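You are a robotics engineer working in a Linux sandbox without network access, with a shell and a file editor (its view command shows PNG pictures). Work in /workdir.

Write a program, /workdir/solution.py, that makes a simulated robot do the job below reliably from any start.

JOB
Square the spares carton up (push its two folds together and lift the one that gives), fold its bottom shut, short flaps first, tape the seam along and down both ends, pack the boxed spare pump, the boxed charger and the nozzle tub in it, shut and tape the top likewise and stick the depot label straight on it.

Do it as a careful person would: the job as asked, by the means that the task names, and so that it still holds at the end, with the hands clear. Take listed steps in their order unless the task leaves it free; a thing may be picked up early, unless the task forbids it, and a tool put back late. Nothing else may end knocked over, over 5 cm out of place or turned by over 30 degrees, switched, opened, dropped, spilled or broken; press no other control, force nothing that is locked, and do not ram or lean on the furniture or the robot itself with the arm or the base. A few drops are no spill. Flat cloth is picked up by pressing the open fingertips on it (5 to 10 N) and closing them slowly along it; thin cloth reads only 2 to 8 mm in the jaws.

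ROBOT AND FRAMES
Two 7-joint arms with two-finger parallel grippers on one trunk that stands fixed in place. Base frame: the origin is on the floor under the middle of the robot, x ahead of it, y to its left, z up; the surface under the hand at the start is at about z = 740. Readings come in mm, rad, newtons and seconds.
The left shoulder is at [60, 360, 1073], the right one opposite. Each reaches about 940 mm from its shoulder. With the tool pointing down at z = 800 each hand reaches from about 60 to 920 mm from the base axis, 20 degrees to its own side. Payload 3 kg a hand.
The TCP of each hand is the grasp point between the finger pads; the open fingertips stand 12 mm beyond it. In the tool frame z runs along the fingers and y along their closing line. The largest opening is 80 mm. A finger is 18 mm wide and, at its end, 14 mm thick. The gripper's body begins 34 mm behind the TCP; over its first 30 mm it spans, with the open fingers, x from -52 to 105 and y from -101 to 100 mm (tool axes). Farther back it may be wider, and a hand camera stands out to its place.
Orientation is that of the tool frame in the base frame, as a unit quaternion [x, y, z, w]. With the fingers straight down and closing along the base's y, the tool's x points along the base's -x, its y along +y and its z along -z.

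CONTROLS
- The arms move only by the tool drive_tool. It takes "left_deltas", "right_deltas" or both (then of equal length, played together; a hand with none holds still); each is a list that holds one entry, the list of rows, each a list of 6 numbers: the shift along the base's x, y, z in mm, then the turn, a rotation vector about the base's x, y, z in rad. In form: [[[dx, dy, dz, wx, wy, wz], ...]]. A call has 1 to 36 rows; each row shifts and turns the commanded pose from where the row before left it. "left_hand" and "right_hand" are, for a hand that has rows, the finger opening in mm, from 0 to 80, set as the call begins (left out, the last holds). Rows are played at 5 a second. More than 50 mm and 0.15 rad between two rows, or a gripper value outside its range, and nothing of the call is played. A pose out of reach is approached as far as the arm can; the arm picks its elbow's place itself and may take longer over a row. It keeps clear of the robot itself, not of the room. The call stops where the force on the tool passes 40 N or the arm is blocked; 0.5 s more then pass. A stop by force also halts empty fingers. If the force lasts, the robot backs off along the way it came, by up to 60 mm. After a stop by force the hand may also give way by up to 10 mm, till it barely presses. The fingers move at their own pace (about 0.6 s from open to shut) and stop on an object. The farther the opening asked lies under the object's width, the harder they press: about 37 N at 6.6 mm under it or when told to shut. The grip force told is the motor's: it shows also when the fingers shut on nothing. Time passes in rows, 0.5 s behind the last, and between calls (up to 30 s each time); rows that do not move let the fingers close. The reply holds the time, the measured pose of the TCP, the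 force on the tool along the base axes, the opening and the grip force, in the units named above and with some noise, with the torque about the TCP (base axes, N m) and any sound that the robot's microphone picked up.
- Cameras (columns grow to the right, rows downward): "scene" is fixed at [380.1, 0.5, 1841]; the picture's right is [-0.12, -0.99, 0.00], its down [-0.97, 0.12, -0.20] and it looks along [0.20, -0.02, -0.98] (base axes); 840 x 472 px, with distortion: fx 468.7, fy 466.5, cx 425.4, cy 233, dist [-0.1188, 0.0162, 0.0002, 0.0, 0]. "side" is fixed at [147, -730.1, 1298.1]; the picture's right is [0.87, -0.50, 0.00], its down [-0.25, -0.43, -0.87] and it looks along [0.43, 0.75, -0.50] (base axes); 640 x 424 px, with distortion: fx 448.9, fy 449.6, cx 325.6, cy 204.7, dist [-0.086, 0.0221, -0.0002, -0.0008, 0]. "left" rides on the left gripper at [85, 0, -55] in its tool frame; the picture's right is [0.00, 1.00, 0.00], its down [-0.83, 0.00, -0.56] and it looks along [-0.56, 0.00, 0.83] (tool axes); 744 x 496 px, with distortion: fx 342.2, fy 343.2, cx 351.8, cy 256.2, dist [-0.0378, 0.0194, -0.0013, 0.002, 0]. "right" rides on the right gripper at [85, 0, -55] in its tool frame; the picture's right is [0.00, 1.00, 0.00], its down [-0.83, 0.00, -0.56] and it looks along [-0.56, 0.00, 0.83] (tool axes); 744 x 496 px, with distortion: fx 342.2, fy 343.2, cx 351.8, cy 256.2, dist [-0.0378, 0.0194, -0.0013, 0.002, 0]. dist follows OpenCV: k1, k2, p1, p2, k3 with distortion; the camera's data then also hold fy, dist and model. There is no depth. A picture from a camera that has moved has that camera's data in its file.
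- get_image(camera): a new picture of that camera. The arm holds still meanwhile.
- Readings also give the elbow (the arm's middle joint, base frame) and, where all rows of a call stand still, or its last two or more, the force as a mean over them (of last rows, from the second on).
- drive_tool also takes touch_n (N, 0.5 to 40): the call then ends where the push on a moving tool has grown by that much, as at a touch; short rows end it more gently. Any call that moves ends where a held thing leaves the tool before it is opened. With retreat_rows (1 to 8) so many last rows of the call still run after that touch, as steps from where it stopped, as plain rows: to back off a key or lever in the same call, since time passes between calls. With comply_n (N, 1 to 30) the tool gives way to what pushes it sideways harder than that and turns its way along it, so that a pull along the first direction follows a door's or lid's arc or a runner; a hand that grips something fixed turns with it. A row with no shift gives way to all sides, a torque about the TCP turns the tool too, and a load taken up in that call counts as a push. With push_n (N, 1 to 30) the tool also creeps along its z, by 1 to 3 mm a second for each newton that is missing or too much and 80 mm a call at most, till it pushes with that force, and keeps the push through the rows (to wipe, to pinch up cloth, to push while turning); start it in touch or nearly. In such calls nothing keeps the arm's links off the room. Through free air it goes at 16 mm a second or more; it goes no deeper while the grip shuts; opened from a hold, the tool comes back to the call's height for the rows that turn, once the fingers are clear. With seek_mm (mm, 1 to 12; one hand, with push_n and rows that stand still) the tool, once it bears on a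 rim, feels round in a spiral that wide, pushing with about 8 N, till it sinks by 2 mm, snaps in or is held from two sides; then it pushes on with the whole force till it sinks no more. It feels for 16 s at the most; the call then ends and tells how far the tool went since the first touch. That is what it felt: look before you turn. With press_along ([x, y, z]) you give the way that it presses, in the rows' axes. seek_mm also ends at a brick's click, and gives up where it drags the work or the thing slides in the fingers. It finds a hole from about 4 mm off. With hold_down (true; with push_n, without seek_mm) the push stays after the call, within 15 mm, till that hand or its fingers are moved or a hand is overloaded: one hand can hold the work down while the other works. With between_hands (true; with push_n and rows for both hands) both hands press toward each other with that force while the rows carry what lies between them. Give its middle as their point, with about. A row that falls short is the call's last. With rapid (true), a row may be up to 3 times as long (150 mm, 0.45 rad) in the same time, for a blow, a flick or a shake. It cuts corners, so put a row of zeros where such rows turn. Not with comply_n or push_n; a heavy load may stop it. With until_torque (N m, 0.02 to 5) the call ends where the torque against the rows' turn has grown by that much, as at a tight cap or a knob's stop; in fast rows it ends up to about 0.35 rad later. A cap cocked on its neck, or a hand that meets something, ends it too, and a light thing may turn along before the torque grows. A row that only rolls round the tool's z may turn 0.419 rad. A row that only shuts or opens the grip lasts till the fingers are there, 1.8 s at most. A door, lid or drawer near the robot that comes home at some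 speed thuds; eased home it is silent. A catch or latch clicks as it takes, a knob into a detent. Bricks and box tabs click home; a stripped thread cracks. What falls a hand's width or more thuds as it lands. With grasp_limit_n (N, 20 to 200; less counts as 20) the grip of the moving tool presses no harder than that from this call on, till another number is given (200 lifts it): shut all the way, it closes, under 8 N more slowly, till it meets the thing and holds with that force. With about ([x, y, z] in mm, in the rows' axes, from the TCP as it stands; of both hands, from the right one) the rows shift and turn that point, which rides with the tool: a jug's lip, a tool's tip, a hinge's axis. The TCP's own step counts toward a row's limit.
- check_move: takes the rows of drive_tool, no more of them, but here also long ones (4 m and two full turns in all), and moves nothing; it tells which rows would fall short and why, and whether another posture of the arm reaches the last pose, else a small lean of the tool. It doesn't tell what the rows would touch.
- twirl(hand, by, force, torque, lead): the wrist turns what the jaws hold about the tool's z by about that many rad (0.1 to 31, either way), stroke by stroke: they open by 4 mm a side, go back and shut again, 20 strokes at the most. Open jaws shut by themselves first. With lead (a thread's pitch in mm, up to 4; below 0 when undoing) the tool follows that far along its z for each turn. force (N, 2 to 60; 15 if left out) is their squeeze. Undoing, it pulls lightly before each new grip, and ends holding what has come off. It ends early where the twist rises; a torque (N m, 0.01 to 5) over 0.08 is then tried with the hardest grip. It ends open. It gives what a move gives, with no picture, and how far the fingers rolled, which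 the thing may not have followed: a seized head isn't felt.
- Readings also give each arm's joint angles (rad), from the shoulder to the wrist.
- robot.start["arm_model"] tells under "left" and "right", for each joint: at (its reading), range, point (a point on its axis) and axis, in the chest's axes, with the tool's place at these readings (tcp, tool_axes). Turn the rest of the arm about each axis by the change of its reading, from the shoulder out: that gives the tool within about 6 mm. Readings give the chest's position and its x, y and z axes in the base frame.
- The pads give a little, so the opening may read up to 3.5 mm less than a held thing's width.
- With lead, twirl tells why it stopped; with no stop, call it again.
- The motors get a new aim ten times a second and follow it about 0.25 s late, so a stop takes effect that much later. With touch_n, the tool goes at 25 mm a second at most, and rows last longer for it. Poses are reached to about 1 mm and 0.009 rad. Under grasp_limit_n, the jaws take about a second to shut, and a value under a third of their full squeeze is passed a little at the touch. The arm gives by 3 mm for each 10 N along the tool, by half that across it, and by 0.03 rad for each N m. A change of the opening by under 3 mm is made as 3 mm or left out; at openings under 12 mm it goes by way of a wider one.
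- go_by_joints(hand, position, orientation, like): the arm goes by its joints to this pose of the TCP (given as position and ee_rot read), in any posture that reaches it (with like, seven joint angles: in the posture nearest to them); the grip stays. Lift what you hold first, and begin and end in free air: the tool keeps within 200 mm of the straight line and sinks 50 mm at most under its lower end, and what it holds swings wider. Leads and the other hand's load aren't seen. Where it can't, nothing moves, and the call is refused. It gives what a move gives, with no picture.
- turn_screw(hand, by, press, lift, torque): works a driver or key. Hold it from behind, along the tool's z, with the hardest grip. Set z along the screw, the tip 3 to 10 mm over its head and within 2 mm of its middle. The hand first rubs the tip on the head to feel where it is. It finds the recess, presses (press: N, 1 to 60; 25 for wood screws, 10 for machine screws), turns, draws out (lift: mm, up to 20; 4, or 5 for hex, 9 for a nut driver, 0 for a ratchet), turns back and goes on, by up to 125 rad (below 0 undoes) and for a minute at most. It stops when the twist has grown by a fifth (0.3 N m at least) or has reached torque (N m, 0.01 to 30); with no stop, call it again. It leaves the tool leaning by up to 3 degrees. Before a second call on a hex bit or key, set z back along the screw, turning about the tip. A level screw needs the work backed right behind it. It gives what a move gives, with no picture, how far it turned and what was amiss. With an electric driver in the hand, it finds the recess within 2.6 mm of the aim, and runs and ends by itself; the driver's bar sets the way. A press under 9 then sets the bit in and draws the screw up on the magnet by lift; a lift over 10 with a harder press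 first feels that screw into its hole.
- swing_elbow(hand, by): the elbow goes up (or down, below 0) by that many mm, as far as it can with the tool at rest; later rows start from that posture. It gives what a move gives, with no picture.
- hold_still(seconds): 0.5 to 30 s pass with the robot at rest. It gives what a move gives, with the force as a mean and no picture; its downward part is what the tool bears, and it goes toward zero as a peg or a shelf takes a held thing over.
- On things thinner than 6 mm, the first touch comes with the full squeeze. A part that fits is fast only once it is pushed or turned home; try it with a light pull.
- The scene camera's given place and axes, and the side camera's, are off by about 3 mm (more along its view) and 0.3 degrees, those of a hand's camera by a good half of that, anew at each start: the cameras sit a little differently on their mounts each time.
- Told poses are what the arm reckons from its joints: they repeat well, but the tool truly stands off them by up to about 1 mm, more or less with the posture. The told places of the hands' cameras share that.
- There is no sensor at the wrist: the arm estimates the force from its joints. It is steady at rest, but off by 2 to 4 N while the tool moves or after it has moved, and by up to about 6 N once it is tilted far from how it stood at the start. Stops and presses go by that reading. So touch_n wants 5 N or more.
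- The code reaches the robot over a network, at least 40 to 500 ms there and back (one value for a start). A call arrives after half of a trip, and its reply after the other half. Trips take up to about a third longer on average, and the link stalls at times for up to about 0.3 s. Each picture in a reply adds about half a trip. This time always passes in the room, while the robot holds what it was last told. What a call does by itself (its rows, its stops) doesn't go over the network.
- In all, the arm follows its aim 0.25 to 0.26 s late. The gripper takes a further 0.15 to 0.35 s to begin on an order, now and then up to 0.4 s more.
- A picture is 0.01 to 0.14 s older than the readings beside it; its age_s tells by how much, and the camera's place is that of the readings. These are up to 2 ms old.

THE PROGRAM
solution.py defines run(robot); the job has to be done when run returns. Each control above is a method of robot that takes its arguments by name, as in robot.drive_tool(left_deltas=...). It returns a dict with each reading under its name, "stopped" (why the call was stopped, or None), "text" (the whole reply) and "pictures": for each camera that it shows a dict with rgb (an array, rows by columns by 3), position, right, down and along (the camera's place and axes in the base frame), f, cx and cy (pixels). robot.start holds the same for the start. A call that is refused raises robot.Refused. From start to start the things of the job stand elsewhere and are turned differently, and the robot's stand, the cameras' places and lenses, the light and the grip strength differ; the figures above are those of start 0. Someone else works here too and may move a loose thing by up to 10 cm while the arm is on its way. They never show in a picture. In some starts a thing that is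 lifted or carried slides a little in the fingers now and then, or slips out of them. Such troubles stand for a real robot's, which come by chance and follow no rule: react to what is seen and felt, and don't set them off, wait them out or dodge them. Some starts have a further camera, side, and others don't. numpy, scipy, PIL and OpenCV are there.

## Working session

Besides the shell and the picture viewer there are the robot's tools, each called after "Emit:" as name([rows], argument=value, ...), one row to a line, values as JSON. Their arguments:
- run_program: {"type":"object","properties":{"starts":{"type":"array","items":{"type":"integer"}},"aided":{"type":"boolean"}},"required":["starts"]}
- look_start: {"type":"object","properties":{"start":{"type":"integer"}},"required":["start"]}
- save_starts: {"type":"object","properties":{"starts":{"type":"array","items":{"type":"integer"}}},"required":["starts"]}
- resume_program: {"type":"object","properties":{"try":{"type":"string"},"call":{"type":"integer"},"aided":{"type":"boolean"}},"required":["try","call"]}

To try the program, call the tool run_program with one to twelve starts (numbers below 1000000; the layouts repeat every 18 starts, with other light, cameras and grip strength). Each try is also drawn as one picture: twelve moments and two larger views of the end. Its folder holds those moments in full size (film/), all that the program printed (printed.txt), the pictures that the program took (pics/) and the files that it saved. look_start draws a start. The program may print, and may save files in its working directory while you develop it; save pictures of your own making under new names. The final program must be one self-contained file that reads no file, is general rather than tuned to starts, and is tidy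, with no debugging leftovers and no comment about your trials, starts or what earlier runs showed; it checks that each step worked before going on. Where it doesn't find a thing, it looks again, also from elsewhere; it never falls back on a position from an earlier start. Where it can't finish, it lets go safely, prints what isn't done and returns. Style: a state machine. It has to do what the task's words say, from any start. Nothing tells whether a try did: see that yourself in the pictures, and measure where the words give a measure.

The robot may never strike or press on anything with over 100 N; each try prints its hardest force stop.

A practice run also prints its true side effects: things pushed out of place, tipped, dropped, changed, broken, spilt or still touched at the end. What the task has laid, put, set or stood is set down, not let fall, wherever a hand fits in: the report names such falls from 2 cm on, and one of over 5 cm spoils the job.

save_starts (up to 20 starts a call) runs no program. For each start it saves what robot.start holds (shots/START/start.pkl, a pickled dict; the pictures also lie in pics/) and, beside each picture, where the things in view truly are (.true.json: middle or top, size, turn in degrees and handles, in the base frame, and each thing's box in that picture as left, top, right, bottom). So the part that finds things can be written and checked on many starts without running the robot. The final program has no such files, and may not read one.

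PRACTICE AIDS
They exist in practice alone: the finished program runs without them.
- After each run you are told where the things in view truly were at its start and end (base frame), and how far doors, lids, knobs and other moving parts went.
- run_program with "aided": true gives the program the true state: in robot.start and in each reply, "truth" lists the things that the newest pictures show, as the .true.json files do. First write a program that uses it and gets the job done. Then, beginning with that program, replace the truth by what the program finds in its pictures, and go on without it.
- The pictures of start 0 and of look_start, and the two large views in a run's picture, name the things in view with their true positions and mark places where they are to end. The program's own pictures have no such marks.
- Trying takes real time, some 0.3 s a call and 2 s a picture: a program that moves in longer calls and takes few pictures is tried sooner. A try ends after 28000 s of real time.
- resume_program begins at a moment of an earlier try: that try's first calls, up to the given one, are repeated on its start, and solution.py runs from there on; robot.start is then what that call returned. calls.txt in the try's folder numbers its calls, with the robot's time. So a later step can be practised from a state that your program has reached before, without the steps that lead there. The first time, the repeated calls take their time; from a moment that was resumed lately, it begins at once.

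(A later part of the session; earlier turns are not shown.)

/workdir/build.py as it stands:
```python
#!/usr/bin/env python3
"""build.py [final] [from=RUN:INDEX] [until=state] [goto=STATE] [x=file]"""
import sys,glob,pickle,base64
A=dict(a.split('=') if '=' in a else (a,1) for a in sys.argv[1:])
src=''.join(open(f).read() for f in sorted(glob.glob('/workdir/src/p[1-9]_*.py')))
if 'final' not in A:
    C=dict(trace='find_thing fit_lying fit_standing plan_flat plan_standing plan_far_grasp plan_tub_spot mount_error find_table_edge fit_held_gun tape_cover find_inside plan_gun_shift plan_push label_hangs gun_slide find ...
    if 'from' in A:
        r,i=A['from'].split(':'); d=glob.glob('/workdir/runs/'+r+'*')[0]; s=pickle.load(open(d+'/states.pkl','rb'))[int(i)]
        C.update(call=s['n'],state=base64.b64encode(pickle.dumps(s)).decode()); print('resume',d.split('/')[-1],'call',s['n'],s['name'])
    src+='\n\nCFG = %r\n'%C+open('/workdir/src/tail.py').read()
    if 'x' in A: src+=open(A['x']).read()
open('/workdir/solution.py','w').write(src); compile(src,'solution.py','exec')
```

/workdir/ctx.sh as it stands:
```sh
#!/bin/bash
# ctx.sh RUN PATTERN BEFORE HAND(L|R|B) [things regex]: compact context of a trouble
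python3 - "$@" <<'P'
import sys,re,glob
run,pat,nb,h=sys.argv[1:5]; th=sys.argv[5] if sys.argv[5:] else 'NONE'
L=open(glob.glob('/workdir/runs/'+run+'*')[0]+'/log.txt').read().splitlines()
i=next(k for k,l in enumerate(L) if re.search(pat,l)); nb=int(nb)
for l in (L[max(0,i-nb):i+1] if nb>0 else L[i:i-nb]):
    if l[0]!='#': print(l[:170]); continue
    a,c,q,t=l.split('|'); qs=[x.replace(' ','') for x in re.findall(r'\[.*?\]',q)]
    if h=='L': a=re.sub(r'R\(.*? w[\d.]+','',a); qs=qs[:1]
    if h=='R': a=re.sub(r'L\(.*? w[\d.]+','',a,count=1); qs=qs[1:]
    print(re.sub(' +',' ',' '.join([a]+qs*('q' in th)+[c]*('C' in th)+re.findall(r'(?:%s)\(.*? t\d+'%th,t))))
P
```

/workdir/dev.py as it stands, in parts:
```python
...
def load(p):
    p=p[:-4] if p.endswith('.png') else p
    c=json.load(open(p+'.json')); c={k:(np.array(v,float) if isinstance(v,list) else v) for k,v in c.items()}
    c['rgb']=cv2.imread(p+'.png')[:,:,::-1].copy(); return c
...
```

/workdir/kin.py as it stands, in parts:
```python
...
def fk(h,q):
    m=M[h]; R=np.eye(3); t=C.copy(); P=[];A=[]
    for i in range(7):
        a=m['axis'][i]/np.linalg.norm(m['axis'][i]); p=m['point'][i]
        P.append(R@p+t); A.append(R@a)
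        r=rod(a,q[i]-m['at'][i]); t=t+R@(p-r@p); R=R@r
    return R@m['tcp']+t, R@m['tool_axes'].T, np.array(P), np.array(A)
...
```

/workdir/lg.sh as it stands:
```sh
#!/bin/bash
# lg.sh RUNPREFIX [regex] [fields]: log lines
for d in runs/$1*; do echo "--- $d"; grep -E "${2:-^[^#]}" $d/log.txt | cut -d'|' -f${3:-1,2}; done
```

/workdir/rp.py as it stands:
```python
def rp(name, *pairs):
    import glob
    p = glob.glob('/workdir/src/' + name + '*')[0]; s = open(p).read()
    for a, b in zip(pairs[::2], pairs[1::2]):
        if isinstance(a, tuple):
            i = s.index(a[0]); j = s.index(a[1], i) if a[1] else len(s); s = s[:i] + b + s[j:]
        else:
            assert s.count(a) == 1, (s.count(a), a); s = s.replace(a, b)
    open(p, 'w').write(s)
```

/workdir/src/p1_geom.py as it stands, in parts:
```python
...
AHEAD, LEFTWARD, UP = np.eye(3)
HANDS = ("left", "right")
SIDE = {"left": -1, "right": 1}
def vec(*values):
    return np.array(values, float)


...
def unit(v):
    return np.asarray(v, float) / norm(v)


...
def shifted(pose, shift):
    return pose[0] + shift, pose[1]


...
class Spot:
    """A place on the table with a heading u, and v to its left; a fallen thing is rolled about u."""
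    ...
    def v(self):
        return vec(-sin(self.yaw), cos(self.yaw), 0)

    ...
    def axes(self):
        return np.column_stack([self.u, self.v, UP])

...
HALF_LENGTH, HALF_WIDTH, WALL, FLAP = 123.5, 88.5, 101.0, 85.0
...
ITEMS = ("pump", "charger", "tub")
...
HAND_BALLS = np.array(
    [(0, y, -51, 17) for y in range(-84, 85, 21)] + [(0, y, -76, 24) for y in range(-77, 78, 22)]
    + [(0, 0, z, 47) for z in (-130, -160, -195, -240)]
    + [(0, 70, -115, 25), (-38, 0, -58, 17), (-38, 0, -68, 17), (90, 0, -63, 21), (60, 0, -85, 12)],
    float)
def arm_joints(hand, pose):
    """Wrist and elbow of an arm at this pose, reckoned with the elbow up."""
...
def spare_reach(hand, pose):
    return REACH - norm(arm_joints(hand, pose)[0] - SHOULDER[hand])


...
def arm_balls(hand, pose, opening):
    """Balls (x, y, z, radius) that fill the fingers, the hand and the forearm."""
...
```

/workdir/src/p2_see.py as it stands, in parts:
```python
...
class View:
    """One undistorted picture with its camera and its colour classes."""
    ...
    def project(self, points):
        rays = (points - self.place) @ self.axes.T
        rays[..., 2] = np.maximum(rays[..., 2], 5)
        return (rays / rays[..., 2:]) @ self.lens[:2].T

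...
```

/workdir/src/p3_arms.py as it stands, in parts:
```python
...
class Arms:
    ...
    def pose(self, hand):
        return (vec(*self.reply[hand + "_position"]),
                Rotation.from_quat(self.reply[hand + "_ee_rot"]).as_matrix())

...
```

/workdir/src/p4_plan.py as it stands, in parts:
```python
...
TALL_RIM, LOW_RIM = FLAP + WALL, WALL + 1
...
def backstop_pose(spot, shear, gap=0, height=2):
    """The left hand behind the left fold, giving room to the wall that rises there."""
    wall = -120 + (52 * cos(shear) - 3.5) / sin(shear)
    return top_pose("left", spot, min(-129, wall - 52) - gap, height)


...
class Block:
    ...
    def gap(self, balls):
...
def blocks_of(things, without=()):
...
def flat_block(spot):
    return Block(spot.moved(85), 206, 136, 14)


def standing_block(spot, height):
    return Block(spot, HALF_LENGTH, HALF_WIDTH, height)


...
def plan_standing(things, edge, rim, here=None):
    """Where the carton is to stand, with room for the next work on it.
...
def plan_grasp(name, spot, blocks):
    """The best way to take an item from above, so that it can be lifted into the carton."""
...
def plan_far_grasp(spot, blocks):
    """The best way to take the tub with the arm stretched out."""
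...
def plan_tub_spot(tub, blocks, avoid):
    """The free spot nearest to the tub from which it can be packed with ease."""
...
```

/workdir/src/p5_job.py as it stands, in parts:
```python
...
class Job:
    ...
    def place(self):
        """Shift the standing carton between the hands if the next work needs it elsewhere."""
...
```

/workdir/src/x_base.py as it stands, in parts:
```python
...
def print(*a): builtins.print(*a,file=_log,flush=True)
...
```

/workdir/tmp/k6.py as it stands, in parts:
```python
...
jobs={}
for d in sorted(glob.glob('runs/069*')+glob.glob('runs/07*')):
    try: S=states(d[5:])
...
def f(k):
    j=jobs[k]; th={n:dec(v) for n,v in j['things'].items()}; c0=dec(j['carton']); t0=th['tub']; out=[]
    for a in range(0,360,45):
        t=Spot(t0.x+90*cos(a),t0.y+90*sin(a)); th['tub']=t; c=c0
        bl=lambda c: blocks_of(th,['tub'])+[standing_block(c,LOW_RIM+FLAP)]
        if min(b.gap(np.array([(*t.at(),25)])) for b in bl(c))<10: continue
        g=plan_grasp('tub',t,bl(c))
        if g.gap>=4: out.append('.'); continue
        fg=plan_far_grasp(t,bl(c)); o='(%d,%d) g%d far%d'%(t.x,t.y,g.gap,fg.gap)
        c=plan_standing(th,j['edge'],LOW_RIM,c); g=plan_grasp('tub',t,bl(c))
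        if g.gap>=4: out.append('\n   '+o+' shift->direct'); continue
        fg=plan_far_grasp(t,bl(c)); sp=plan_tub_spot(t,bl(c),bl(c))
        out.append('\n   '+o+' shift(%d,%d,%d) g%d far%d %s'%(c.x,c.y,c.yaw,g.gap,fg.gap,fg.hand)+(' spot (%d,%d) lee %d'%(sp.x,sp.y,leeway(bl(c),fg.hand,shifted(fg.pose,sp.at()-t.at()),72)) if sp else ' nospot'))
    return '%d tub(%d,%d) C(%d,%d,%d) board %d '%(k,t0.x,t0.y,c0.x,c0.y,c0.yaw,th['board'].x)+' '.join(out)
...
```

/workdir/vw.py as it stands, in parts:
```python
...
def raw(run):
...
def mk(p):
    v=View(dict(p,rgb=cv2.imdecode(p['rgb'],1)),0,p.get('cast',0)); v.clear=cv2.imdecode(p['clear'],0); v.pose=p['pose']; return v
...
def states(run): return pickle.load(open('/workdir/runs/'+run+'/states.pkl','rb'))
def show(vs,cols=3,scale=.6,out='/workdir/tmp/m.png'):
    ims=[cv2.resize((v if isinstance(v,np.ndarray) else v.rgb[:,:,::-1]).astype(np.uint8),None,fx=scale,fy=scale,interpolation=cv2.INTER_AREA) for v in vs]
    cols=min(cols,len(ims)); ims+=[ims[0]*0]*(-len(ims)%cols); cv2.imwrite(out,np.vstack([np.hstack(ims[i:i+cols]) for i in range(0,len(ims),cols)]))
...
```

```bash
cd /workdir && python3 - <<'P'
from rp import rp
rp('p4','''        if here and errands[-1].gap < 4:
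            errands[-1] = plan_far_grasp(things["tub"], blocks_of(things, ITEMS))
''','''        if here and len(errands) == 1 and errands[0].gap < 4:
            far = plan_far_grasp(things["tub"], blocks_of(things, ITEMS))
            errands = [replace(far, pose=shifted(far.pose, -AHEAD * back)) for back in (0, 60, 120)]
            leftmost = 270
''',
'''    packing = rim == LOW_RIM and "tub" in things
''','''    packing, leftmost = rim == LOW_RIM and "tub" in things, 90
''',
'range(-90, 91, 15))), key=cost)','range(-90, leftmost + 1, 15))), key=cost)')
P
cat > tmp/k7.py <<'P'
from vw import *
def dec(v): return Spot(*v[1:])
j=states('074_start107')[26]['job']; th={n:dec(v) for n,v in j['things'].items()}; c=dec(j['carton'])
bl=blocks_of(th,['tub'])+[standing_block(c,LOW_RIM+FLAP)]
g=plan_far_grasp(th['tub'],bl); print(g.gap,g.pose[1][:,2])
for p in (g.pose[0],(822,-59,877),(833,-55,874),(833,-60,845)): print(p,bl[-1].gap(arm_balls('right',(vec(*p),g.pose[1]),72)))
P
python3 tmp/k7.py; time python3 tmp/k6.py | grep -v direct | grep far | cut -c1-110
```

```text
5.549383278220546 [ 0.5280185  -0.04484289 -0.8480481 ]
[859.62147268 -61.70486781 768.        ] 5.549383278220546
(822, -59, 877) 41.42161202341501
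(833, -55, 874) 41.875976760896094
(833, -60, 845) 15.033453970471115
   (821,-191) g-14 far-5 shift(538,25,-68) g-14 far17 right spot (771,-191) lee 43 . 
   (821,-318) g-14 far0 shift(538,-80,-80) g-14 far17 right spot (771,-318) lee 14
   (815,-46) g-24 far-13 shift(493,100,-68) g-24 far0 right spot (765,-96) lee 55 . 
   (815,-174) g-12 far-12 shift(538,40,-68) g-12 far21 right spot (765,-174) lee 52
   (877,-53) g-58 far7 shift(528,100,-90) g-58 far13 right spot (777,-53) lee 37 
   (850,9) g-50 far15 shift(528,100,-80) g-50 far13 right spot (775,-40) lee 29 . . . . . 
   (850,-117) g-23 far12 shift(528,100,-90) g-23 far34 right spot (800,-117) lee 81
   (872,-85) g-42 far7 shift(530,70,-90) g-42 far18 right spot (797,-85) lee 20 
   (845,-21) g-41 far0 shift(530,55,-90) g-41 far13 right spot (770,-71) lee 40 . 
   (845,-149) g-8 far14 shift(530,25,-90) g-8 far17 right spot (795,-149) lee 51
   (813,-48) g-24 far17 shift(480,-245,-90) g-24 far17 left spot (763,-48) lee 24 
   (786,15) g-4 far22 shift(525,-215,-68) g-4 far22 left spot (736,15) lee -4 . . . . . 
   (786,-112) g1 far17 shift(480,100,-80) g1 far25 right spot (761,-112) lee 49
   (876,-311) g-24 far13 shift(530,-125,-90) g-24 far14 right spot (801,-311) lee 27 . . . . . 
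   (876,-438) g-24 far14 shift(529,-170,-90) g-24 far14 right spot (801,-438) lee 19
   (831,-483) g0 far10 shift(558,-186,-68) g0 far10 right spot (781,-483) lee -6 . . .
   (875,-78) g-48 far2 shift(528,85,-90) g-48 far14 right spot (800,-103) lee 68 
   (849,-14) g-47 far1 shift(528,55,-90) g-47 far12 right spot (799,-89) lee 55 . 
   (849,-141) g-14 far-2 shift(528,55,-90) g-14 far14 right spot (799,-141) lee 61
   (873,-145) g-26 far4 shift(523,10,-80) g-26 far14 right spot (798,-145) lee 43 . . . . . 
   (873,-272) g-24 far12 shift(538,-80,-80) g-24 far14 right spot (798,-272) lee 50
   (874,-174) g-24 far3 shift(528,-20,-80) g-24 far14 right spot (799,-199) lee 57 . . 
   (874,-301) g-24 far13 shift(558,-95,-68) g-24 far14 right spot (799,-326) lee 35
   (861,-175) g-24 far12 shift(528,-5,-90) g-24 far25 right spot (811,-175) lee 44 . . . . . 
   (861,-303) g-24 far10 shift(528,-110,-90) g-24 far24 right spot (811,-303) lee 35
   (886,-186) g-29 far8 shift(528,-20,-90) g-29 far12 right spot (811,-186) lee 36 . . . . . 
   (886,-313) g-24 far11 shift(528,-125,-90) g-24 far12 right spot (786,-313) lee 28
   (872,-73) g-46 far10 shift(530,85,-90) g-46 far18 right spot (797,-73) lee 46 
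   (808,-47) g-1 far9 shift(530,100,-90) g-1 far28 right spot (783,-72) lee 57 . . . . 
   (872,-200) g-24 far12 shift(530,-20,-90) g-24 far18 right spot (797,-200) lee 44
   (827,-28) g-24 far0 shift(523,-230,-68) g-24 far9 left spot (752,-78) lee -11 
   (827,-156) g-24 far-1 shift(493,10,-90) g-24 far18 right spot (777,-156) lee 45
   (879,-259) g-11 far15 shift(580,-35,-90) g-11 far30 right spot (829,-259) lee 74 . . 
   (867,-81) g-39 far9 shift(530,85,-90) g-39 far22 right spot (792,-81) lee 51 . . . . . 
   (867,-209) g-24 far12 shift(530,-35,-90) g-24 far22 right spot (817,-209) lee 41
   (870,-60) g-49 far6 shift(528,100,-90) g-49 far16 right spot (795,-85) lee 72 
   (844,2) g-48 far3 shift(528,70,-90) g-48 far16 right spot (794,-72) lee 54 . 
   (844,-124) g-4 far12 shift(528,40,-90) g-4 far27 right spot (819,-149) lee 58
real	1m19.483s
user	2m28.857s
sys	0m0.098s
```

```bash
cd /workdir && python3 - <<'P'
from rp import rp
rp('p5','backstop_pose(spot, start, 3, 60)','backstop_pose(spot, start, 9, 60)','backstop_pose(spot, start, 3)','backstop_pose(spot, start, 9)',
'''                            for up, gap in ((170, 80), (40, 18), (0, 12))],
                           step=25, left_hand''','''                            for up, gap in ((170, 80), (40, 18), (0, 12))],
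                           step=15, left_hand''')
P
grep '^==' runs/074_start107/log.txt | sed -n 20,27p; grep '^==' runs/074_start100/log.txt | sed -n 36,39p; ./build.py && python3 mock.py 4 && ./build.py from=074_start107:23
```

```text
== 19 pack call 225 grip 0.0
== 20 recover call 233 grip 13.6
== 21 place call 248 grip 0.1
== 22 pack call 248 grip 0.1
== 23 recover call 254 grip 0.2
== 24 place call 271 grip 0.0
== 25 pack call 271 grip 0.0
== 26 fetch_tub call 271 grip 0.0
== 35 return_gun call 417 grip 30.6
== 36 recover call 418 grip 24.4
== 37 place call 437 grip 0.0
== 38 recover call 438 grip 0.1
['299:0', '589:11', '402:12x', '405:4']
resume 074_start107 call 254 recover
```

Emit:
resume_program(try="074_start107", call=254, aided=true)

```text
start 107: the program ran to its end; ended at 857 s after 110 calls; force stops 0; side effects: none; picture: runs/075_start107/film.png
truly, at the start (base frame, mm): spares carton middle [654.0, -130.0, 742.0], turned -66.0 degrees; boxed spare pump middle [505.0, 96.0, 763.0], turned -56.0 degrees; spares carton inside top [613.0, -148.0, 828.0], turned -66.0 degrees; boxed charger middle [563.0, 239.0, 759.0], turned 66.0 degrees; nozzle tub middle [878.0, -17.0, 759.0], turned 66.0 degrees; depot label middle [746.0, 140.0, 815.0], turned -115.0 degrees; label feeder middle [769.0, 129.0, 777.0], turned -115.0 degrees; spares carton left bottom flap middle [558.0, -134.0, 749.0], turned to 0.0 degrees (shut 90.0, open 0.0); spares carton front bottom flap middle [568.0, -168.0, 742.0], turned to 0.0 degrees (shut 90.0, open 0.0); spares carton back bottom flap middle [637.0, -323.0, 752.0], turned to 0.0 degrees (shut 90.0, open 0.0); spares carton left wall middle [640.0, -98.0, 749.0], turned to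 2.0 degrees (shut 90.0, open 0.0); spares carton left top flap middle [722.0, -62.0, 749.0], turned to 0.0 degrees (shut 90.0, open 0.0); spares carton right bottom flap middle [655.0, -354.0, 745.0], turned to -0.0 degrees (shut 90.0, open 0.0); spares carton back wall middle [723.0, -285.0, 752.0], turned to 178.0 degrees (shut 90.0, open 0.0); spares carton front top flap middle [740.0, -92.0, 742.0], turned to 0.0 degrees (shut 90.0, open 0.0); label roll middle [958.0, 305.0, 778.0], turned -91.0 degrees
truly, at the end (base frame, mm): spares carton middle [615.0, 101.0, 792.0], turned -90.0 degrees; boxed spare pump middle [544.0, 12.0, 770.0], turned -4.0 degrees; spares carton inside top [528.0, 101.0, 748.0], turned -90.0 degrees; boxed charger middle [543.0, 190.0, 766.0], turned 4.0 degrees; nozzle tub middle [769.0, -62.0, 759.0], turned 76.0 degrees; depot label middle [742.0, 140.0, 815.0], turned -121.0 degrees; spares carton left top flap middle [527.0, 223.0, 882.0], turned to 0.0 degrees (shut 90.0, open 0.0); spares carton left wall middle [527.0, 223.0, 792.0], turned to 89.9 degrees (shut 90.0, open 0.0); spares carton back top flap middle [442.0, 101.0, 886.0], turned to 1.3 degrees (shut 90.0, open 0.0); red tape gun middle [697.0, -550.0, 769.0], turned 36.0 degrees; spares carton front top flap middle [616.0, 101.0, 886.0], turned to -1.2 degrees (shut 90.0, open 0.0)
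truly, parts that move: spares carton left bottom flap turns from 90 (shut) to 0 (open) degrees: 0 at the start, 0 to 100.8 on the way, 89.7 at the end; spares carton front bottom flap turns from 90 (shut) to 0 (open) degrees: 0 at the start, 0 to 90.3 on the way, 90 at the end; spares carton back bottom flap turns from 90 (shut) to 0 (open) degrees: 0 at the start, -2.1 to 90.3 on the way, 90 at the end; spares carton left wall turns from 90 (shut) to 0 (open) degrees: 2 at the start, 2 to 129 on the way, 89.9 at the end; spares carton left top flap turns from 90 (shut) to 0 (open) degrees: 0 at the start, 0 to 0 on the way, 0 at the end; spares carton right bottom flap turns from 90 (shut) to 0 (open) degrees: -0 at the start, -0 to 100.4 on the way, 89.7 at the end; spares carton back wall turns from 90 (shut) to 0 (open) degrees: 178 at the start, 51 to 178 on the way, 90.1 at the end; spares carton front top flap turns from 90 (shut) to 0 (open) degrees: 0 at the start, -3.3 to 1.3 on the way, -1.2 at the end
Trouble in PACK: stopped in row 2 (right hand): the arm was blocked (forearm on something outside); the commanded pose is now the measured one
Trouble in PACK: stopped in row 2 (right hand): the arm was blocked (forearm on something outside); the commanded pose is now the measured one
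Trouble in PACK: stopped in row 2 (right hand): the arm was blocked (forearm on something outside); the commanded pose is now the measured one
Not done: pack the tub, fold the top, tape the top, stick the label on
```

```bash
cd /workdir && ./ctx.sh 075_start107 'TROUBLE pack' 18 R 'q|tub' | cut -c1-170;  ./lg.sh 075 'plan_standing|^==' 1 | paste -sd' ' | cut -c1-900
```

```text
#289 726s fetch_tub:24 R(869,-62,768) f(2,1,0) w72.0 [0.24,1.34,0.11,1.0,-0.57,0.02,-2.71] tub(870,-64,759) y78 t0
#290 728s fetch_tub:25 R(869,-62,769) f(2,0,2) w48.1 [0.24,1.34,0.11,1.0,-0.57,0.02,-2.71] tub(869,-62,759) y76 t0
#291 730s fetch_tub:25 R(869,-62,769) f(4,1,3) w48.1 [0.24,1.34,0.11,1.0,-0.57,0.02,-2.71] tub(869,-62,759) y76 t0
#292 733s fetch_tub:27 R(769,-62,769) f(-2,1,1) w48.1 [0.58,1.08,-0.33,1.58,-0.5,-0.34,-2.42] tub(769,-62,759) y76 t0
#293 734s fetch_tub:29 R(769,-62,768) f(0,1,0) w72.2 [0.58,1.08,-0.33,1.58,-0.5,-0.34,-2.42] tub(769,-62,759) y76 t0
#294 736s fetch_tub:29 R(769,-62,768) f(0,1,0) w72.2 [0.58,1.08,-0.33,1.58,-0.5,-0.34,-2.42] tub(769,-62,759) y76 t0
#295 738s fetch_tub:30 R(723,-79,868) f(0,1,0) w72.2 [0.67,0.75,-0.41,1.93,-0.57,-0.35,-2.4] tub(769,-62,759) y76 t0
#297 740s fetch_tub:32 R(643,-80,998) f(2,2,0) w72.2 [0.93,0.3,-0.6,2.26,-0.62,-0.2,-2.42] tub(769,-62,759) y76 t0
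#298 745s park:1 R(494,-450,1134) f(1,1,-1) w72.2 [-0.21,-0.08,0.04,1.95,-0.07,1.7,-0.17] tub(769,-62,759) y76 t0
== 4 pack call 298 grip 0.0
#299 746s park:1 R(494,-450,1134) f(1,1,-1) w72.2 [-0.21,-0.08,0.04,1.95,-0.07,1.7,-0.17] tub(769,-62,759) y76 t0
#300 749s hover:3 R(769,-60,982) f(-1,0,0) w72.2 [0.45,0.83,-0.02,1.06,-0.13,1.25,-1.62] tub(769,-62,759) y76 t0
#301 750s hover:5 R(769,-60,883) f(-1,2,1) w76.1 [0.44,0.92,-0.02,1.14,-0.15,1.06,-1.59] tub(769,-62,759) y76 t0
  >302 find_thing tub S(770.3,-60.0,0.0) ('(769,-62,759)', 76.0, 0) 0.0s
#303 753s pack:15 R(771,-60,802) f(-1,1,0) w76.1 [0.43,1.06,-0.01,1.11,-0.16,0.96,-1.58] tub(769,-62,759) y76 t0
#304 756s pack:16 R(776,-59,785) f(1,1,0) w76.1 [0.43,1.11,-0.01,1.07,-0.16,0.94,-1.57] tub(769,-62,759) y76 t0
#305 757s pack:16 R(777,-58,786) f(0,2,1) w76.1 [0.43,1.11,-0.01,1.07,-0.16,0.93,-1.57] tub(769,-62,759) y76 t0
!STOP stopped in row 2 (right hand): the arm was blocked (forearm on something outside); the commanded pose is now the measured one
!TROUBLE pack stopped in row 2 (right hand): the arm was blocked (forearm on something outside); the commanded pose is now the measured one
--- runs/075_start107 == 0 recover call 254 grip 0.0 == 1 place call 271 grip 0.1   >271 plan_standing  S(528.0,100.0,-90.0) 2.6s == 2 pack call 282 grip 0.0 == 3 fetch_tub call 282 grip 0.0 == 4 pack call 298 grip 0.0 == 5 recover call 305 grip 0.1 == 6 place call 322 grip 0.2   >322 plan_standing  S(528.4,101.6,-89.5) 1.1s == 7 pack call 322 grip 0.2 == 8 recover call 329 grip 0.1 == 9 place call 346 grip 0.1   >346 plan_standing  S(528.6,100.8,-89.5) 1.1s == 10 pack call 346 grip 0.1 == 11 give_up call 353 grip 0.0
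```

View /workdir/runs/075_start107/film.png

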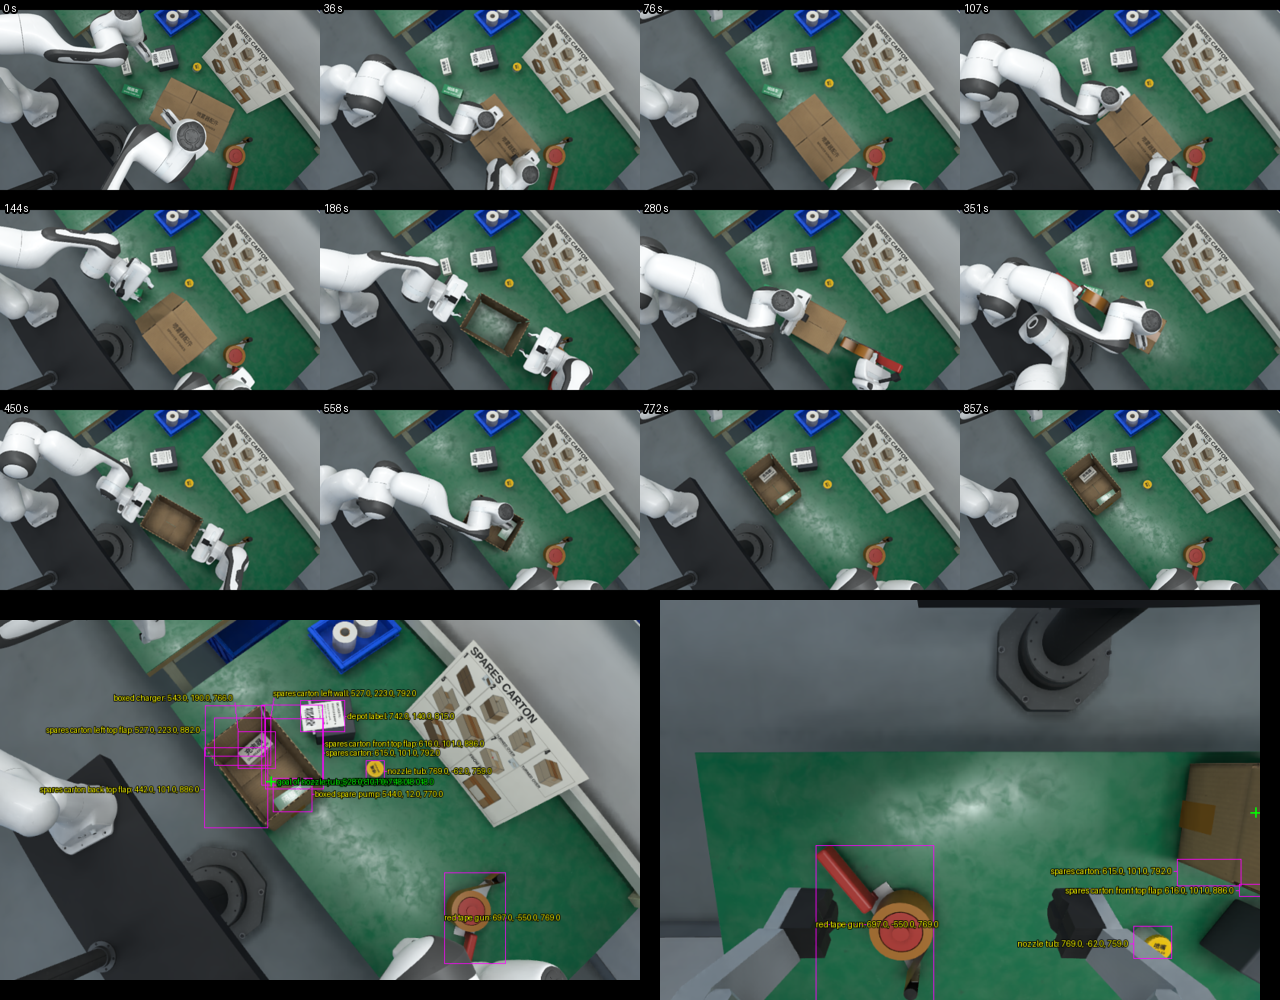

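```bash
cd /workdir && sed -n 1,30p kin.py; grep -E "^ *(30[3-5]|5[0-2])[ .:]" runs/075_start107/calls.txt | cut -c1-200 | head; cat > tmp/k7.py <<'P'
from vw import *
def dec(v): return Spot(*v[1:])
j=states('075_start107')[7]['job']; th={n:dec(v) for n,v in j['things'].items()}; c=dec(j['carton'])
bl=blocks_of(th,['tub'])+[standing_block(c,LOW_RIM+FLAP)]
g=plan_grasp('tub',th['tub'],bl); print(g.gap,g.yaw,g.pose[0],th)
B=arm_balls('right',g.pose,76); print([round(b.gap(B)) for b in bl], arm_joints('right',g.pose), spare_reach('right',g.pose))
print(np.round(B[-6:]))
R=raw('075_start107'); show([mk(R[302])],1,1)
P
python3 tmp/k7.py
```

```text
import pickle,numpy as np
from scipy.spatial.transform import Rotation as Rot
np.set_printoptions(precision=2, suppress=True, linewidth=200)
S=pickle.load(open('/workdir/shots/16/start.pkl','rb'))
M={h:{k:np.array(v,float) for k,v in m.items()} for h,m in S['arm_model'].items() if h in('left','right')}; C=np.array(S['chest position'])
def rod(a,t):
    K=np.array([[0,-a[2],a[1]],[a[2],0,-a[0]],[-a[1],a[0],0]]); return np.eye(3)+np.sin(t)*K+(1-np.cos(t))*K@K
def fk(h,q):
    m=M[h]; R=np.eye(3); t=C.copy(); P=[];A=[]
    for i in range(7):
        a=m['axis'][i]/np.linalg.norm(m['axis'][i]); p=m['point'][i]
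        P.append(R@p+t); A.append(R@a)
        r=rod(a,q[i]-m['at'][i]); t=t+R@(p-r@p); R=R@r
    return R@m['tcp']+t, R@m['tool_axes'].T, np.array(P), np.array(A)
def ik(h,p,R,q,it=60):
    q=np.array(q,float); lo,hi=M[h]['range'].T
    for k in range(it):
        t,r,P,A=fk(h,q)
        e=np.r_[p-t,300*Rot.from_matrix(R@r.T).as_rotvec()]
        n=np.linalg.norm(e)
        if n<0.3: break
        J=np.r_[np.cross(A,t-P).T,300*A.T]
        if n>100: e=e*100/n
        free=np.ones(7,bool)
        for _ in range(3):
            Jf=J*free; dq=Jf.T@np.linalg.solve(Jf@Jf.T+100*np.eye(6),e)
            bad=((q<=lo+1e-6)&(dq<0))|((q>=hi-1e-6)&(dq>0))
            if not bad.any(): break
            free&=~bad
        q=np.clip(q+dq,lo,hi)
50 136.1 s drive_tool
51 136.5 s get_image
52 137.1 s get_image
303 753.2 s drive_tool
304 755.5 s drive_tool
305 756.7 s drive_tool
21.075568934129933 120.0 [770.29860573 -59.97989264 772.        ] {'label': Spot(x=np.float64(744.9532982452679), y=np.float64(140.10092038374154), yaw=-25.5, roll=0), 'gun': Spot(x=699.2455981806274, y=-550.6720286772991, yaw=36.03982869104381, roll=0), 'tub': Spot(x=770.2986057281496, y=-59.97989263534545, yaw=0.0, roll=0), 'board': Spot(x=924.6573486328125, y=-200, yaw=0.0, roll=0)}
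[88, 54, 418, 321, 347, 103, 44] (array([677.37767575, -74.76347804, 976.30405374]), array([ 351.31529566, -225.39265072, 1135.81130498])) 21.075568934129933
[[ 677.  -75.  976.   50.]
 [ 713. -145.  987.   52.]
 [ 651. -185. 1021.   30.]
 [ 551. -190. 1057.   42.]
 [ 495. -159. 1066.   60.]
 [ 428. -190. 1098.   60.]]
```

```bash
cd /workdir && python3 - <<'P'
from kin import *
for q in ([0.43,1.11,-0.01,1.07,-0.16,0.94,-1.57],[0.4,1.05,-0.02,1.22,-0.55,0.35,-2.21]):
    t,r,P,A=fk('right',q); print(t,r[:,2]); print(P[3:].round())
P
grep -E "^#(30[3-5]|32[7-9]|35[1-3]) " runs/075_start107/log.txt | cut -d'|' -f1,2,4 | cut -c1-250
```

```text
[774.67 -58.89 783.78] [ 0.08 -0.11 -0.99]
[[ 351. -227. 1140.]
 [ 681.  -79.  987.]
 [ 681.  -79.  987.]
 [ 766.  -47.  883.]]
[836.63 -38.3  837.64] [ 0.56  0.02 -0.83]
[[ 351. -239. 1159.]
 [ 673. -110.  975.]
 [ 673. -110.  975.]
 [ 780.  -41.  920.]]
#303 753s pack:15 L(494,450,1134) f(2,2,-2) w79.7 R(771,-60,802) f(-1,1,0) w76.1 | C(615,101,792) y-90 t90 bbf=90 fbf=90 lbf=89 rbf=89 | pump(544,12,770) y-4 t0 charger(543,190,766) y4 t0 tub(769,-62,759) y76 t0 label(742,140,815) y-121 t0
#304 756s pack:16 L(493,449,1134) f(1,2,-1) w79.7 R(776,-59,785) f(1,1,0) w76.1 | C(615,101,792) y-90 t90 bbf=90 fbf=90 lbf=89 rbf=89 | pump(544,12,770) y-4 t0 charger(543,190,766) y4 t0 tub(769,-62,759) y76 t0 label(742,140,815) y-121 t0
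#305 757s pack:16 L(494,450,1134) f(2,1,1) w79.7 R(777,-58,786) f(0,2,1) w76.1 | C(615,101,792) y-90 t90 bbf=90 fbf=90 lbf=89 rbf=89 | pump(544,12,770) y-4 t0 charger(543,190,766) y4 t0 tub(769,-62,759) y76 t0 label(742,140,815) y-121 t0
#327 795s pack:15 L(494,450,1134) f(2,1,1) w79.7 R(771,-60,802) f(-1,0,1) w76.0 | C(615,101,792) y-90 t90 bbf=90 fbf=90 lbf=89 rbf=89 | pump(544,12,770) y-4 t0 charger(543,190,766) y4 t0 tub(769,-62,759) y76 t0 label(742,140,815) y-121 t0
#328 797s pack:16 L(493,449,1134) f(2,0,0) w79.7 R(776,-59,786) f(0,-2,0) w76.0 | C(615,101,792) y-90 t90 bbf=90 fbf=90 lbf=89 rbf=89 | pump(544,12,770) y-4 t0 charger(543,190,766) y4 t0 tub(769,-62,759) y76 t0 label(742,140,815) y-121 t0
#329 798s pack:16 L(494,450,1134) f(1,2,0) w79.7 R(776,-58,787) f(0,-1,-1) w76.0 | C(615,101,792) y-90 t90 bbf=90 fbf=90 lbf=89 rbf=89 | pump(544,12,770) y-4 t0 charger(543,190,766) y4 t0 tub(769,-62,759) y76 t0 label(742,140,815) y-121 t0
#351 837s pack:15 L(494,449,1134) f(2,2,0) w79.7 R(771,-60,803) f(0,0,1) w76.0 | C(615,101,792) y-90 t90 bbf=90 fbf=90 lbf=89 rbf=89 | pump(544,12,770) y-4 t0 charger(543,190,766) y4 t0 tub(769,-62,759) y76 t0 label(742,140,815) y-121 t0
#352 839s pack:16 L(493,449,1135) f(2,2,0) w79.7 R(776,-59,786) f(0,-1,0) w76.0 | C(615,101,792) y-90 t90 bbf=90 fbf=90 ftf=-3 lbf=89 rbf=89 | pump(544,12,770) y-4 t0 charger(543,190,766) y4 t0 tub(769,-62,759) y76 t0 label(742,140,815) y-121 t0
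#353 840s pack:16 L(494,449,1134) f(3,2,1) w79.7 R(777,-58,785) f(0,-1,1) w76.0 | C(615,101,792) y-90 t90 bbf=90 fbf=90 lbf=89 rbf=89 | pump(544,12,770) y-4 t0 charger(543,190,766) y4 t0 tub(769,-62,759) y76 t0 label(742,140,815) y-121 t0
```

View /workdir/tmp/m.png

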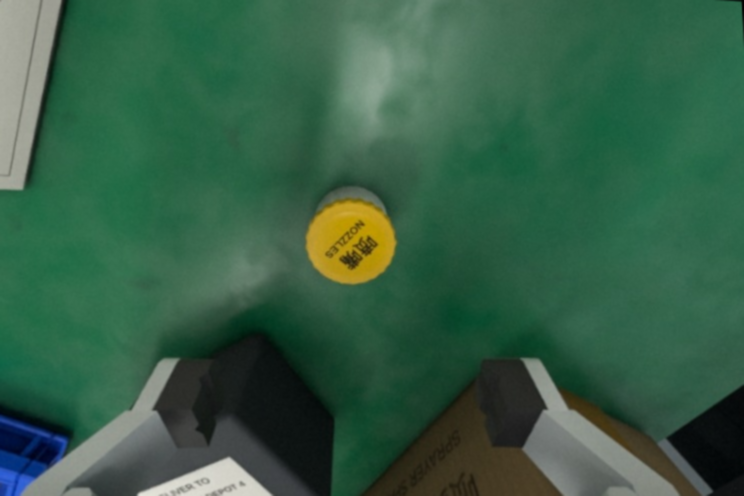

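```bash
cd /workdir && cat > tmp/k8.py <<'P'
from vw import *
ims=[]
for s in (16,3):
    S=pickle.load(open('shots/%d/start.pkl'%s,'rb'))
    v=View(S['pictures']['scene']); im=np.ascontiguousarray(v.rgb[:,:,::-1]).astype(np.uint8)
    for h in HANDS:
        pose=(vec(*S[h+'_position']),Rotation.from_quat(S[h+'_ee_rot']).as_matrix()); print(h,np.round(S[h+'_joint angles'],2))
        for b in arm_balls(h,pose,80)[-6:]:
            p=v.project(b[None,:3].copy())[0]; d=(b[:3]-v.place)@v.axes[2]
            cv2.circle(im,(int(p[0]),int(p[1])),int(b[3]*v.lens[0,0]/d),(0,0,255),1)
    ims.append(im)
show(ims,1,1)
P
python3 tmp/k8.py
```

```text
left [ 0.17 -0.05  0.08  2.18  0.    1.01  0.24]
right [ 0.31 -0.13  0.09  2.26  0.01  1.01  0.39]
left [ 0.22  0.13  0.13  2.15 -0.02  0.86  0.36]
right [ 0.22 -0.23  0.13  2.39  0.04  0.99  0.32]
```

View /workdir/tmp/m.png

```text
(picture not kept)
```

```bash
cd /workdir && python3 - <<'P'
from rp import rp
rp('p1','aside = unit(np.cross(wrist - pose[0], pose[1][:, 2]))','aside = SIDE[hand] * unit(np.cross(pose[1][:, 2], wrist - pose[0]))')
P
cat > tmp/k8.py <<'P'
from vw import *
ims=[]
for s in range(18):
    S=pickle.load(open('shots/%d/start.pkl'%s,'rb'))
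    if 'side' not in S['pictures']: continue
    v=View(S['pictures']['side']); im=np.ascontiguousarray(v.rgb[:,:,::-1]).astype(np.uint8)
    for h in HANDS:
        pose=(vec(*S[h+'_position']),Rotation.from_quat(S[h+'_ee_rot']).as_matrix())
        B=arm_balls(h,pose,80)
        for k,b in enumerate(B):
            if k<17 or 22<=k<32: continue
            p=v.project(b[None,:3].copy())[0]; d=(b[:3]-v.place)@v.axes[2]
            if d>100: cv2.circle(im,(int(p[0]),int(p[1])),int(b[3]*v.lens[0,0]/d),(255,0,0) if k==21 else (0,0,255),1)
    ims.append(cv2.resize(im,(640,424))); print(s,v.place.round())
show(ims[1:5],2,1)
P
python3 tmp/k8.py
```

```text
0 [ 147. -730. 1298.]
1 [ -51.  929. 1239.]
2 [ -358. -1185.  1515.]
3 [ 386. -913. 1071.]
4 [  130. -1220.  1373.]
5 [  -43. -1116.  1351.]
6 [ 237. -949. 1102.]
7 [ 597.  811. 1152.]
8 [  15. -770. 1118.]
9 [-1.000e+00 -6.940e+02  1.226e+03]
10 [  16. -626. 1245.]
11 [ -68.  851. 1401.]
12 [  94. -800. 1052.]
13 [ -19. -810. 1051.]
14 [ 199. -884. 1242.]
15 [  46. -716. 1061.]
16 [ 592. -884. 1194.]
17 [ 532. -933. 1183.]
```

View /workdir/tmp/m.png

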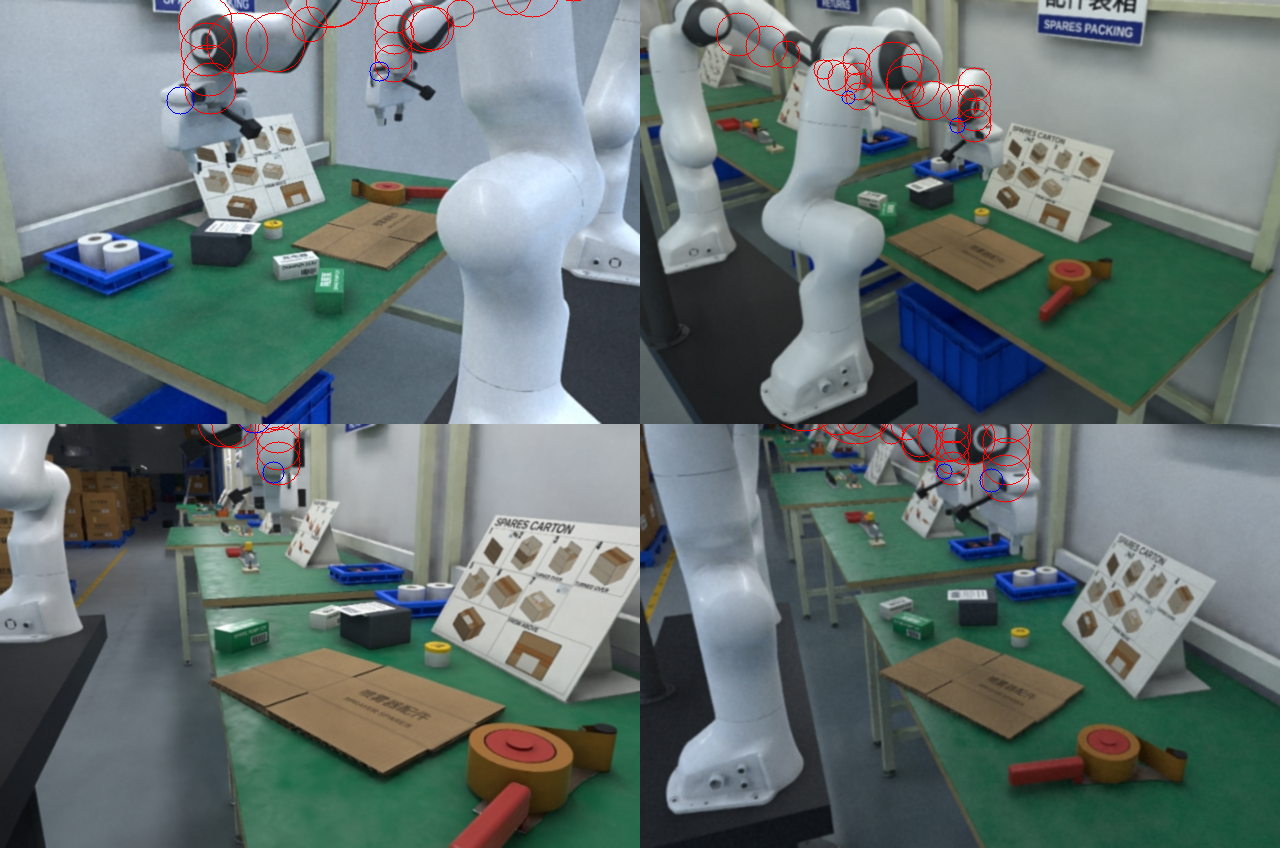

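```bash
cd /workdir && python3 - <<'P'
from rp import rp
rp('p1','''    balls = np.vstack([HAND_BALLS, fingers])
''','''    balls = np.vstack([HAND_BALLS, fingers]) * (1, -SIDE[hand], 1, 1)
''','"""Balls (x, y, z, radius) that fill the fingers, the hand and the forearm."""','"""Balls (x, y, z, radius) that fill fingers, hand and forearm; the arms are mirror images."""')
P
cat > tmp/k9.py <<'P'
from vw import *
from multiprocessing import Pool
def dec(v): return Spot(*v[1:])
jobs={}
for d in sorted(glob.glob('runs/069*')+glob.glob('runs/07*')):
    try: S=states(d[5:])
    except: continue
    s=[s for s in S if s['name']=='fetch_tub' and s['job']['rim'] is None]; p=[s for s in S if s['name']=='pack']; f=[s for s in S if s['name']=='fold']
    if s and p and len(f)>1: jobs[int(d.split('start')[1])%18]=(s[0]['job'],p[0]['job'],f[0]['job'],f[-1]['job'])
F=lambda c:'(%d,%d,%d)'%(c.x,c.y,c.yaw)
def f(k):
    j,p,f0,f1=jobs[k]; th={n:dec(v) for n,v in j['things'].items()}; flat=dec(j['carton']); e=j['edge']; o=['%d'%k]
    c=plan_standing(th,e,LOW_RIM); others=blocks_of(th,['tub']); later=others+[standing_block(c,LOW_RIM+FLAP)]; now=others+[flat_block(flat)]
    o.append('tub'+F(th['tub']))
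    if plan_grasp('tub',th['tub'],later).gap<15:
        g=plan_far_grasp(th['tub'],now); th['tub']=plan_tub_spot(th['tub'],later,now); o.append('far%d->'%g.gap+F(th['tub']))
    o.append('old'+F(dec(p['things']['tub'])))
    o.append('| T'+F(plan_standing(th,e,TALL_RIM))+F(dec(f0['carton'])))
    c=plan_standing(th,e,LOW_RIM); o.append('| P'+F(c)+F(dec(p['carton'])))
    for n in ITEMS:
        c2=plan_standing(th,e,LOW_RIM,c)
        if c2!=c: o.append('shift'+F(c2)); c=c2
        g=plan_grasp(n,th[n],blocks_of(th,[n])+[standing_block(c,LOW_RIM+FLAP)]); o.append('%s%d/%d'%(g.hand[0],g.gap,g.yaw)); del th[n]
    o.append('| L'+F(plan_standing(th,e,LOW_RIM,c))+F(dec(f1['carton'])))
    return ' '.join(o).replace(',0)',')')
with Pool(2) as p:
    for r in p.imap(f,sorted(jobs)): print(r)
P
python3 tmp/k9.py; python3 tmp/k6.py | grep -v direct | grep far | grep -E 'lee -|nospot|g-?[0-9]+ far-[0-9]+ [rl]' | cut -c1-110
```

```text
0 tub(757,-255) old(757,-255) | T(523,-110,-68)(538,-140,-79) | P(538,-170,-90)(540,-170,-89) l49/20 l74/66 r29/0 | L(508,-140,-68)(508,-144,-68)
1 tub(778,-111) far14->(753,-111) old(752,-110) | T(538,-215,-68)(539,-216,-68) | P(538,-200,-80)(539,-201,-80) l79/-60 l29/54 r26/40 | L(508,-230,-68)(508,-233,-68)
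2 tub(787,-53) old(787,-53) | T(543,-155,-80)(542,-168,-79) | P(528,-200,-90)(528,-168,-90) l46/52 l61/-70 r19/160 | L(558,-155,-68)(557,-156,-68)
3 tub(834,-89) far28->(784,-89) old(782,-85) | T(545,-170,-80)(549,-169,-79) | P(530,-200,-90)(535,-170,-90) l123/37 l16/39 r20/120 | L(560,-170,-68)(560,-173,-68)
4 tub(723,-48) old(723,-48) | T(525,-170,-68)(523,-169,-68) | P(480,-260,-80)(478,-261,-80) l25/-57 l79/22 l21/-180 | L(540,-185,-68)(540,-187,-68)
5 tub(812,-375) old(812,-375) | T(560,-200,-68)(560,-200,-68) | P(530,-230,-80)(532,-230,-80) l18/-193 shift(530,-170,-90) l107/-2 r20/120 | L(545,-230,-68)(544,-233,-68)
6 tub(774,-387) old(774,-387) | T(540,-230,-68)(524,-227,-67) | P(525,-230,-68)(525,-228,-68) l48/-11 l59/-19 r31/0 | L(525,-230,-68)(526,-230,-68)
7 tub(821,-264) far13->(796,-264) old(741,-483) | T(543,-185,-68)(558,-199,-68) | P(558,-185,-68)(558,-185,-67) l59/69 l43/-30 r21/-20 | L(558,-185,-68)(558,-187,-68)
8 tub(785,-78) old(785,-78) | T(558,-185,-68)(555,-183,-67) | P(558,-200,-68)(557,-184,-68) l74/-45 l16/-61 r20/140 | L(558,-200,-68)(559,-188,-68)
9 tub(835,-209) far21->(785,-209) old(809,-208) | T(508,-185,-68)(538,-199,-68) | P(538,-170,-90)(540,-171,-90) l35/-84 l14/-152 r20/0 | L(538,-185,-68)(538,-187,-67)
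10 tub(835,-240) far23->(810,-215) old(811,-238) | T(558,-170,-68)(559,-171,-67) | P(528,-185,-90)(543,-170,-80) l17/-80 l65/9 r21/120 | L(558,-170,-68)(559,-171,-68)
11 tub(822,-214) far13->(797,-214) old(797,-239) | T(543,-95,-80)(558,-216,-67) | P(528,-215,-90)(528,-214,-90) l31/12 l139/-66 r20/-40 | L(558,-185,-68)(557,-186,-67)
12 tub(846,-250) far21->(821,-250) old(822,-250) | T(558,-155,-68)(557,-168,-67) | P(543,-200,-80)(543,-198,-80) l47/-53 l14/-82 r22/140 | L(558,-185,-68)(558,-185,-68)
13 tub(810,-64) far30->(810,-164) old(808,-137) | T(575,-140,-80)(576,-140,-79) | P(530,-170,-90)(529,-171,-89) l61/-88 l16/-139 r20/120 | L(560,-170,-68)(560,-173,-68)
14 tub(795,-187) far21->(770,-187) old(763,-92) | T(493,-230,-68)(508,-259,-68) | P(523,-185,-90)(524,-185,-90) l74/6 l25/-82 r30/0 | L(538,-185,-68)(538,-186,-68)
15 tub(864,16) far3->(814,-333) old(789,-259) | T(595,-170,-68)(596,-171,-67) | P(595,-155,-68)(595,-141,-67) l31/-19 shift(580,-155,-90) l-7/-112 r21/-60 | L(610,-155,-68)(610,-157,-67)
16 tub(803,-145) old(803,-145) | T(560,-80,-68)(546,-155,-79) | P(545,-185,-80)(532,-170,-90) l33/2 l81/55 r20/120 | L(590,-140,-68)(559,-171,-68)
17 tub(878,-18) far4->(753,-43) old(779,-65) | T(558,-185,-68)(558,-185,-67) | P(558,-170,-68)(559,-186,-67) l56/-56 l49/66 r24/-60 | L(558,-170,-68)(558,-188,-67)
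   (786,15) g-4 far22 shift(525,-215,-68) g-4 far22 left spot (736,15) lee -4 . . . . . 
   (831,-483) g0 far10 shift(528,-170,-90) g0 far10 right spot (781,-483) lee -6 . . .
   (808,-47) g-1 far14 shift(530,-260,-90) g-1 far13 right spot (783,-72) lee -13 . . . . 
   (827,-28) g-24 far0 shift(523,-230,-68) g-24 far9 left spot (752,-78) lee -11 
   (870,27) g-61 far-15 shift(528,-200,-90) g-61 far-7 left spot (770,-47) lee -14 
   (806,1) g-15 far10 shift(528,-260,-90) g-15 far17 right spot (756,-48) lee -33 . . 
```

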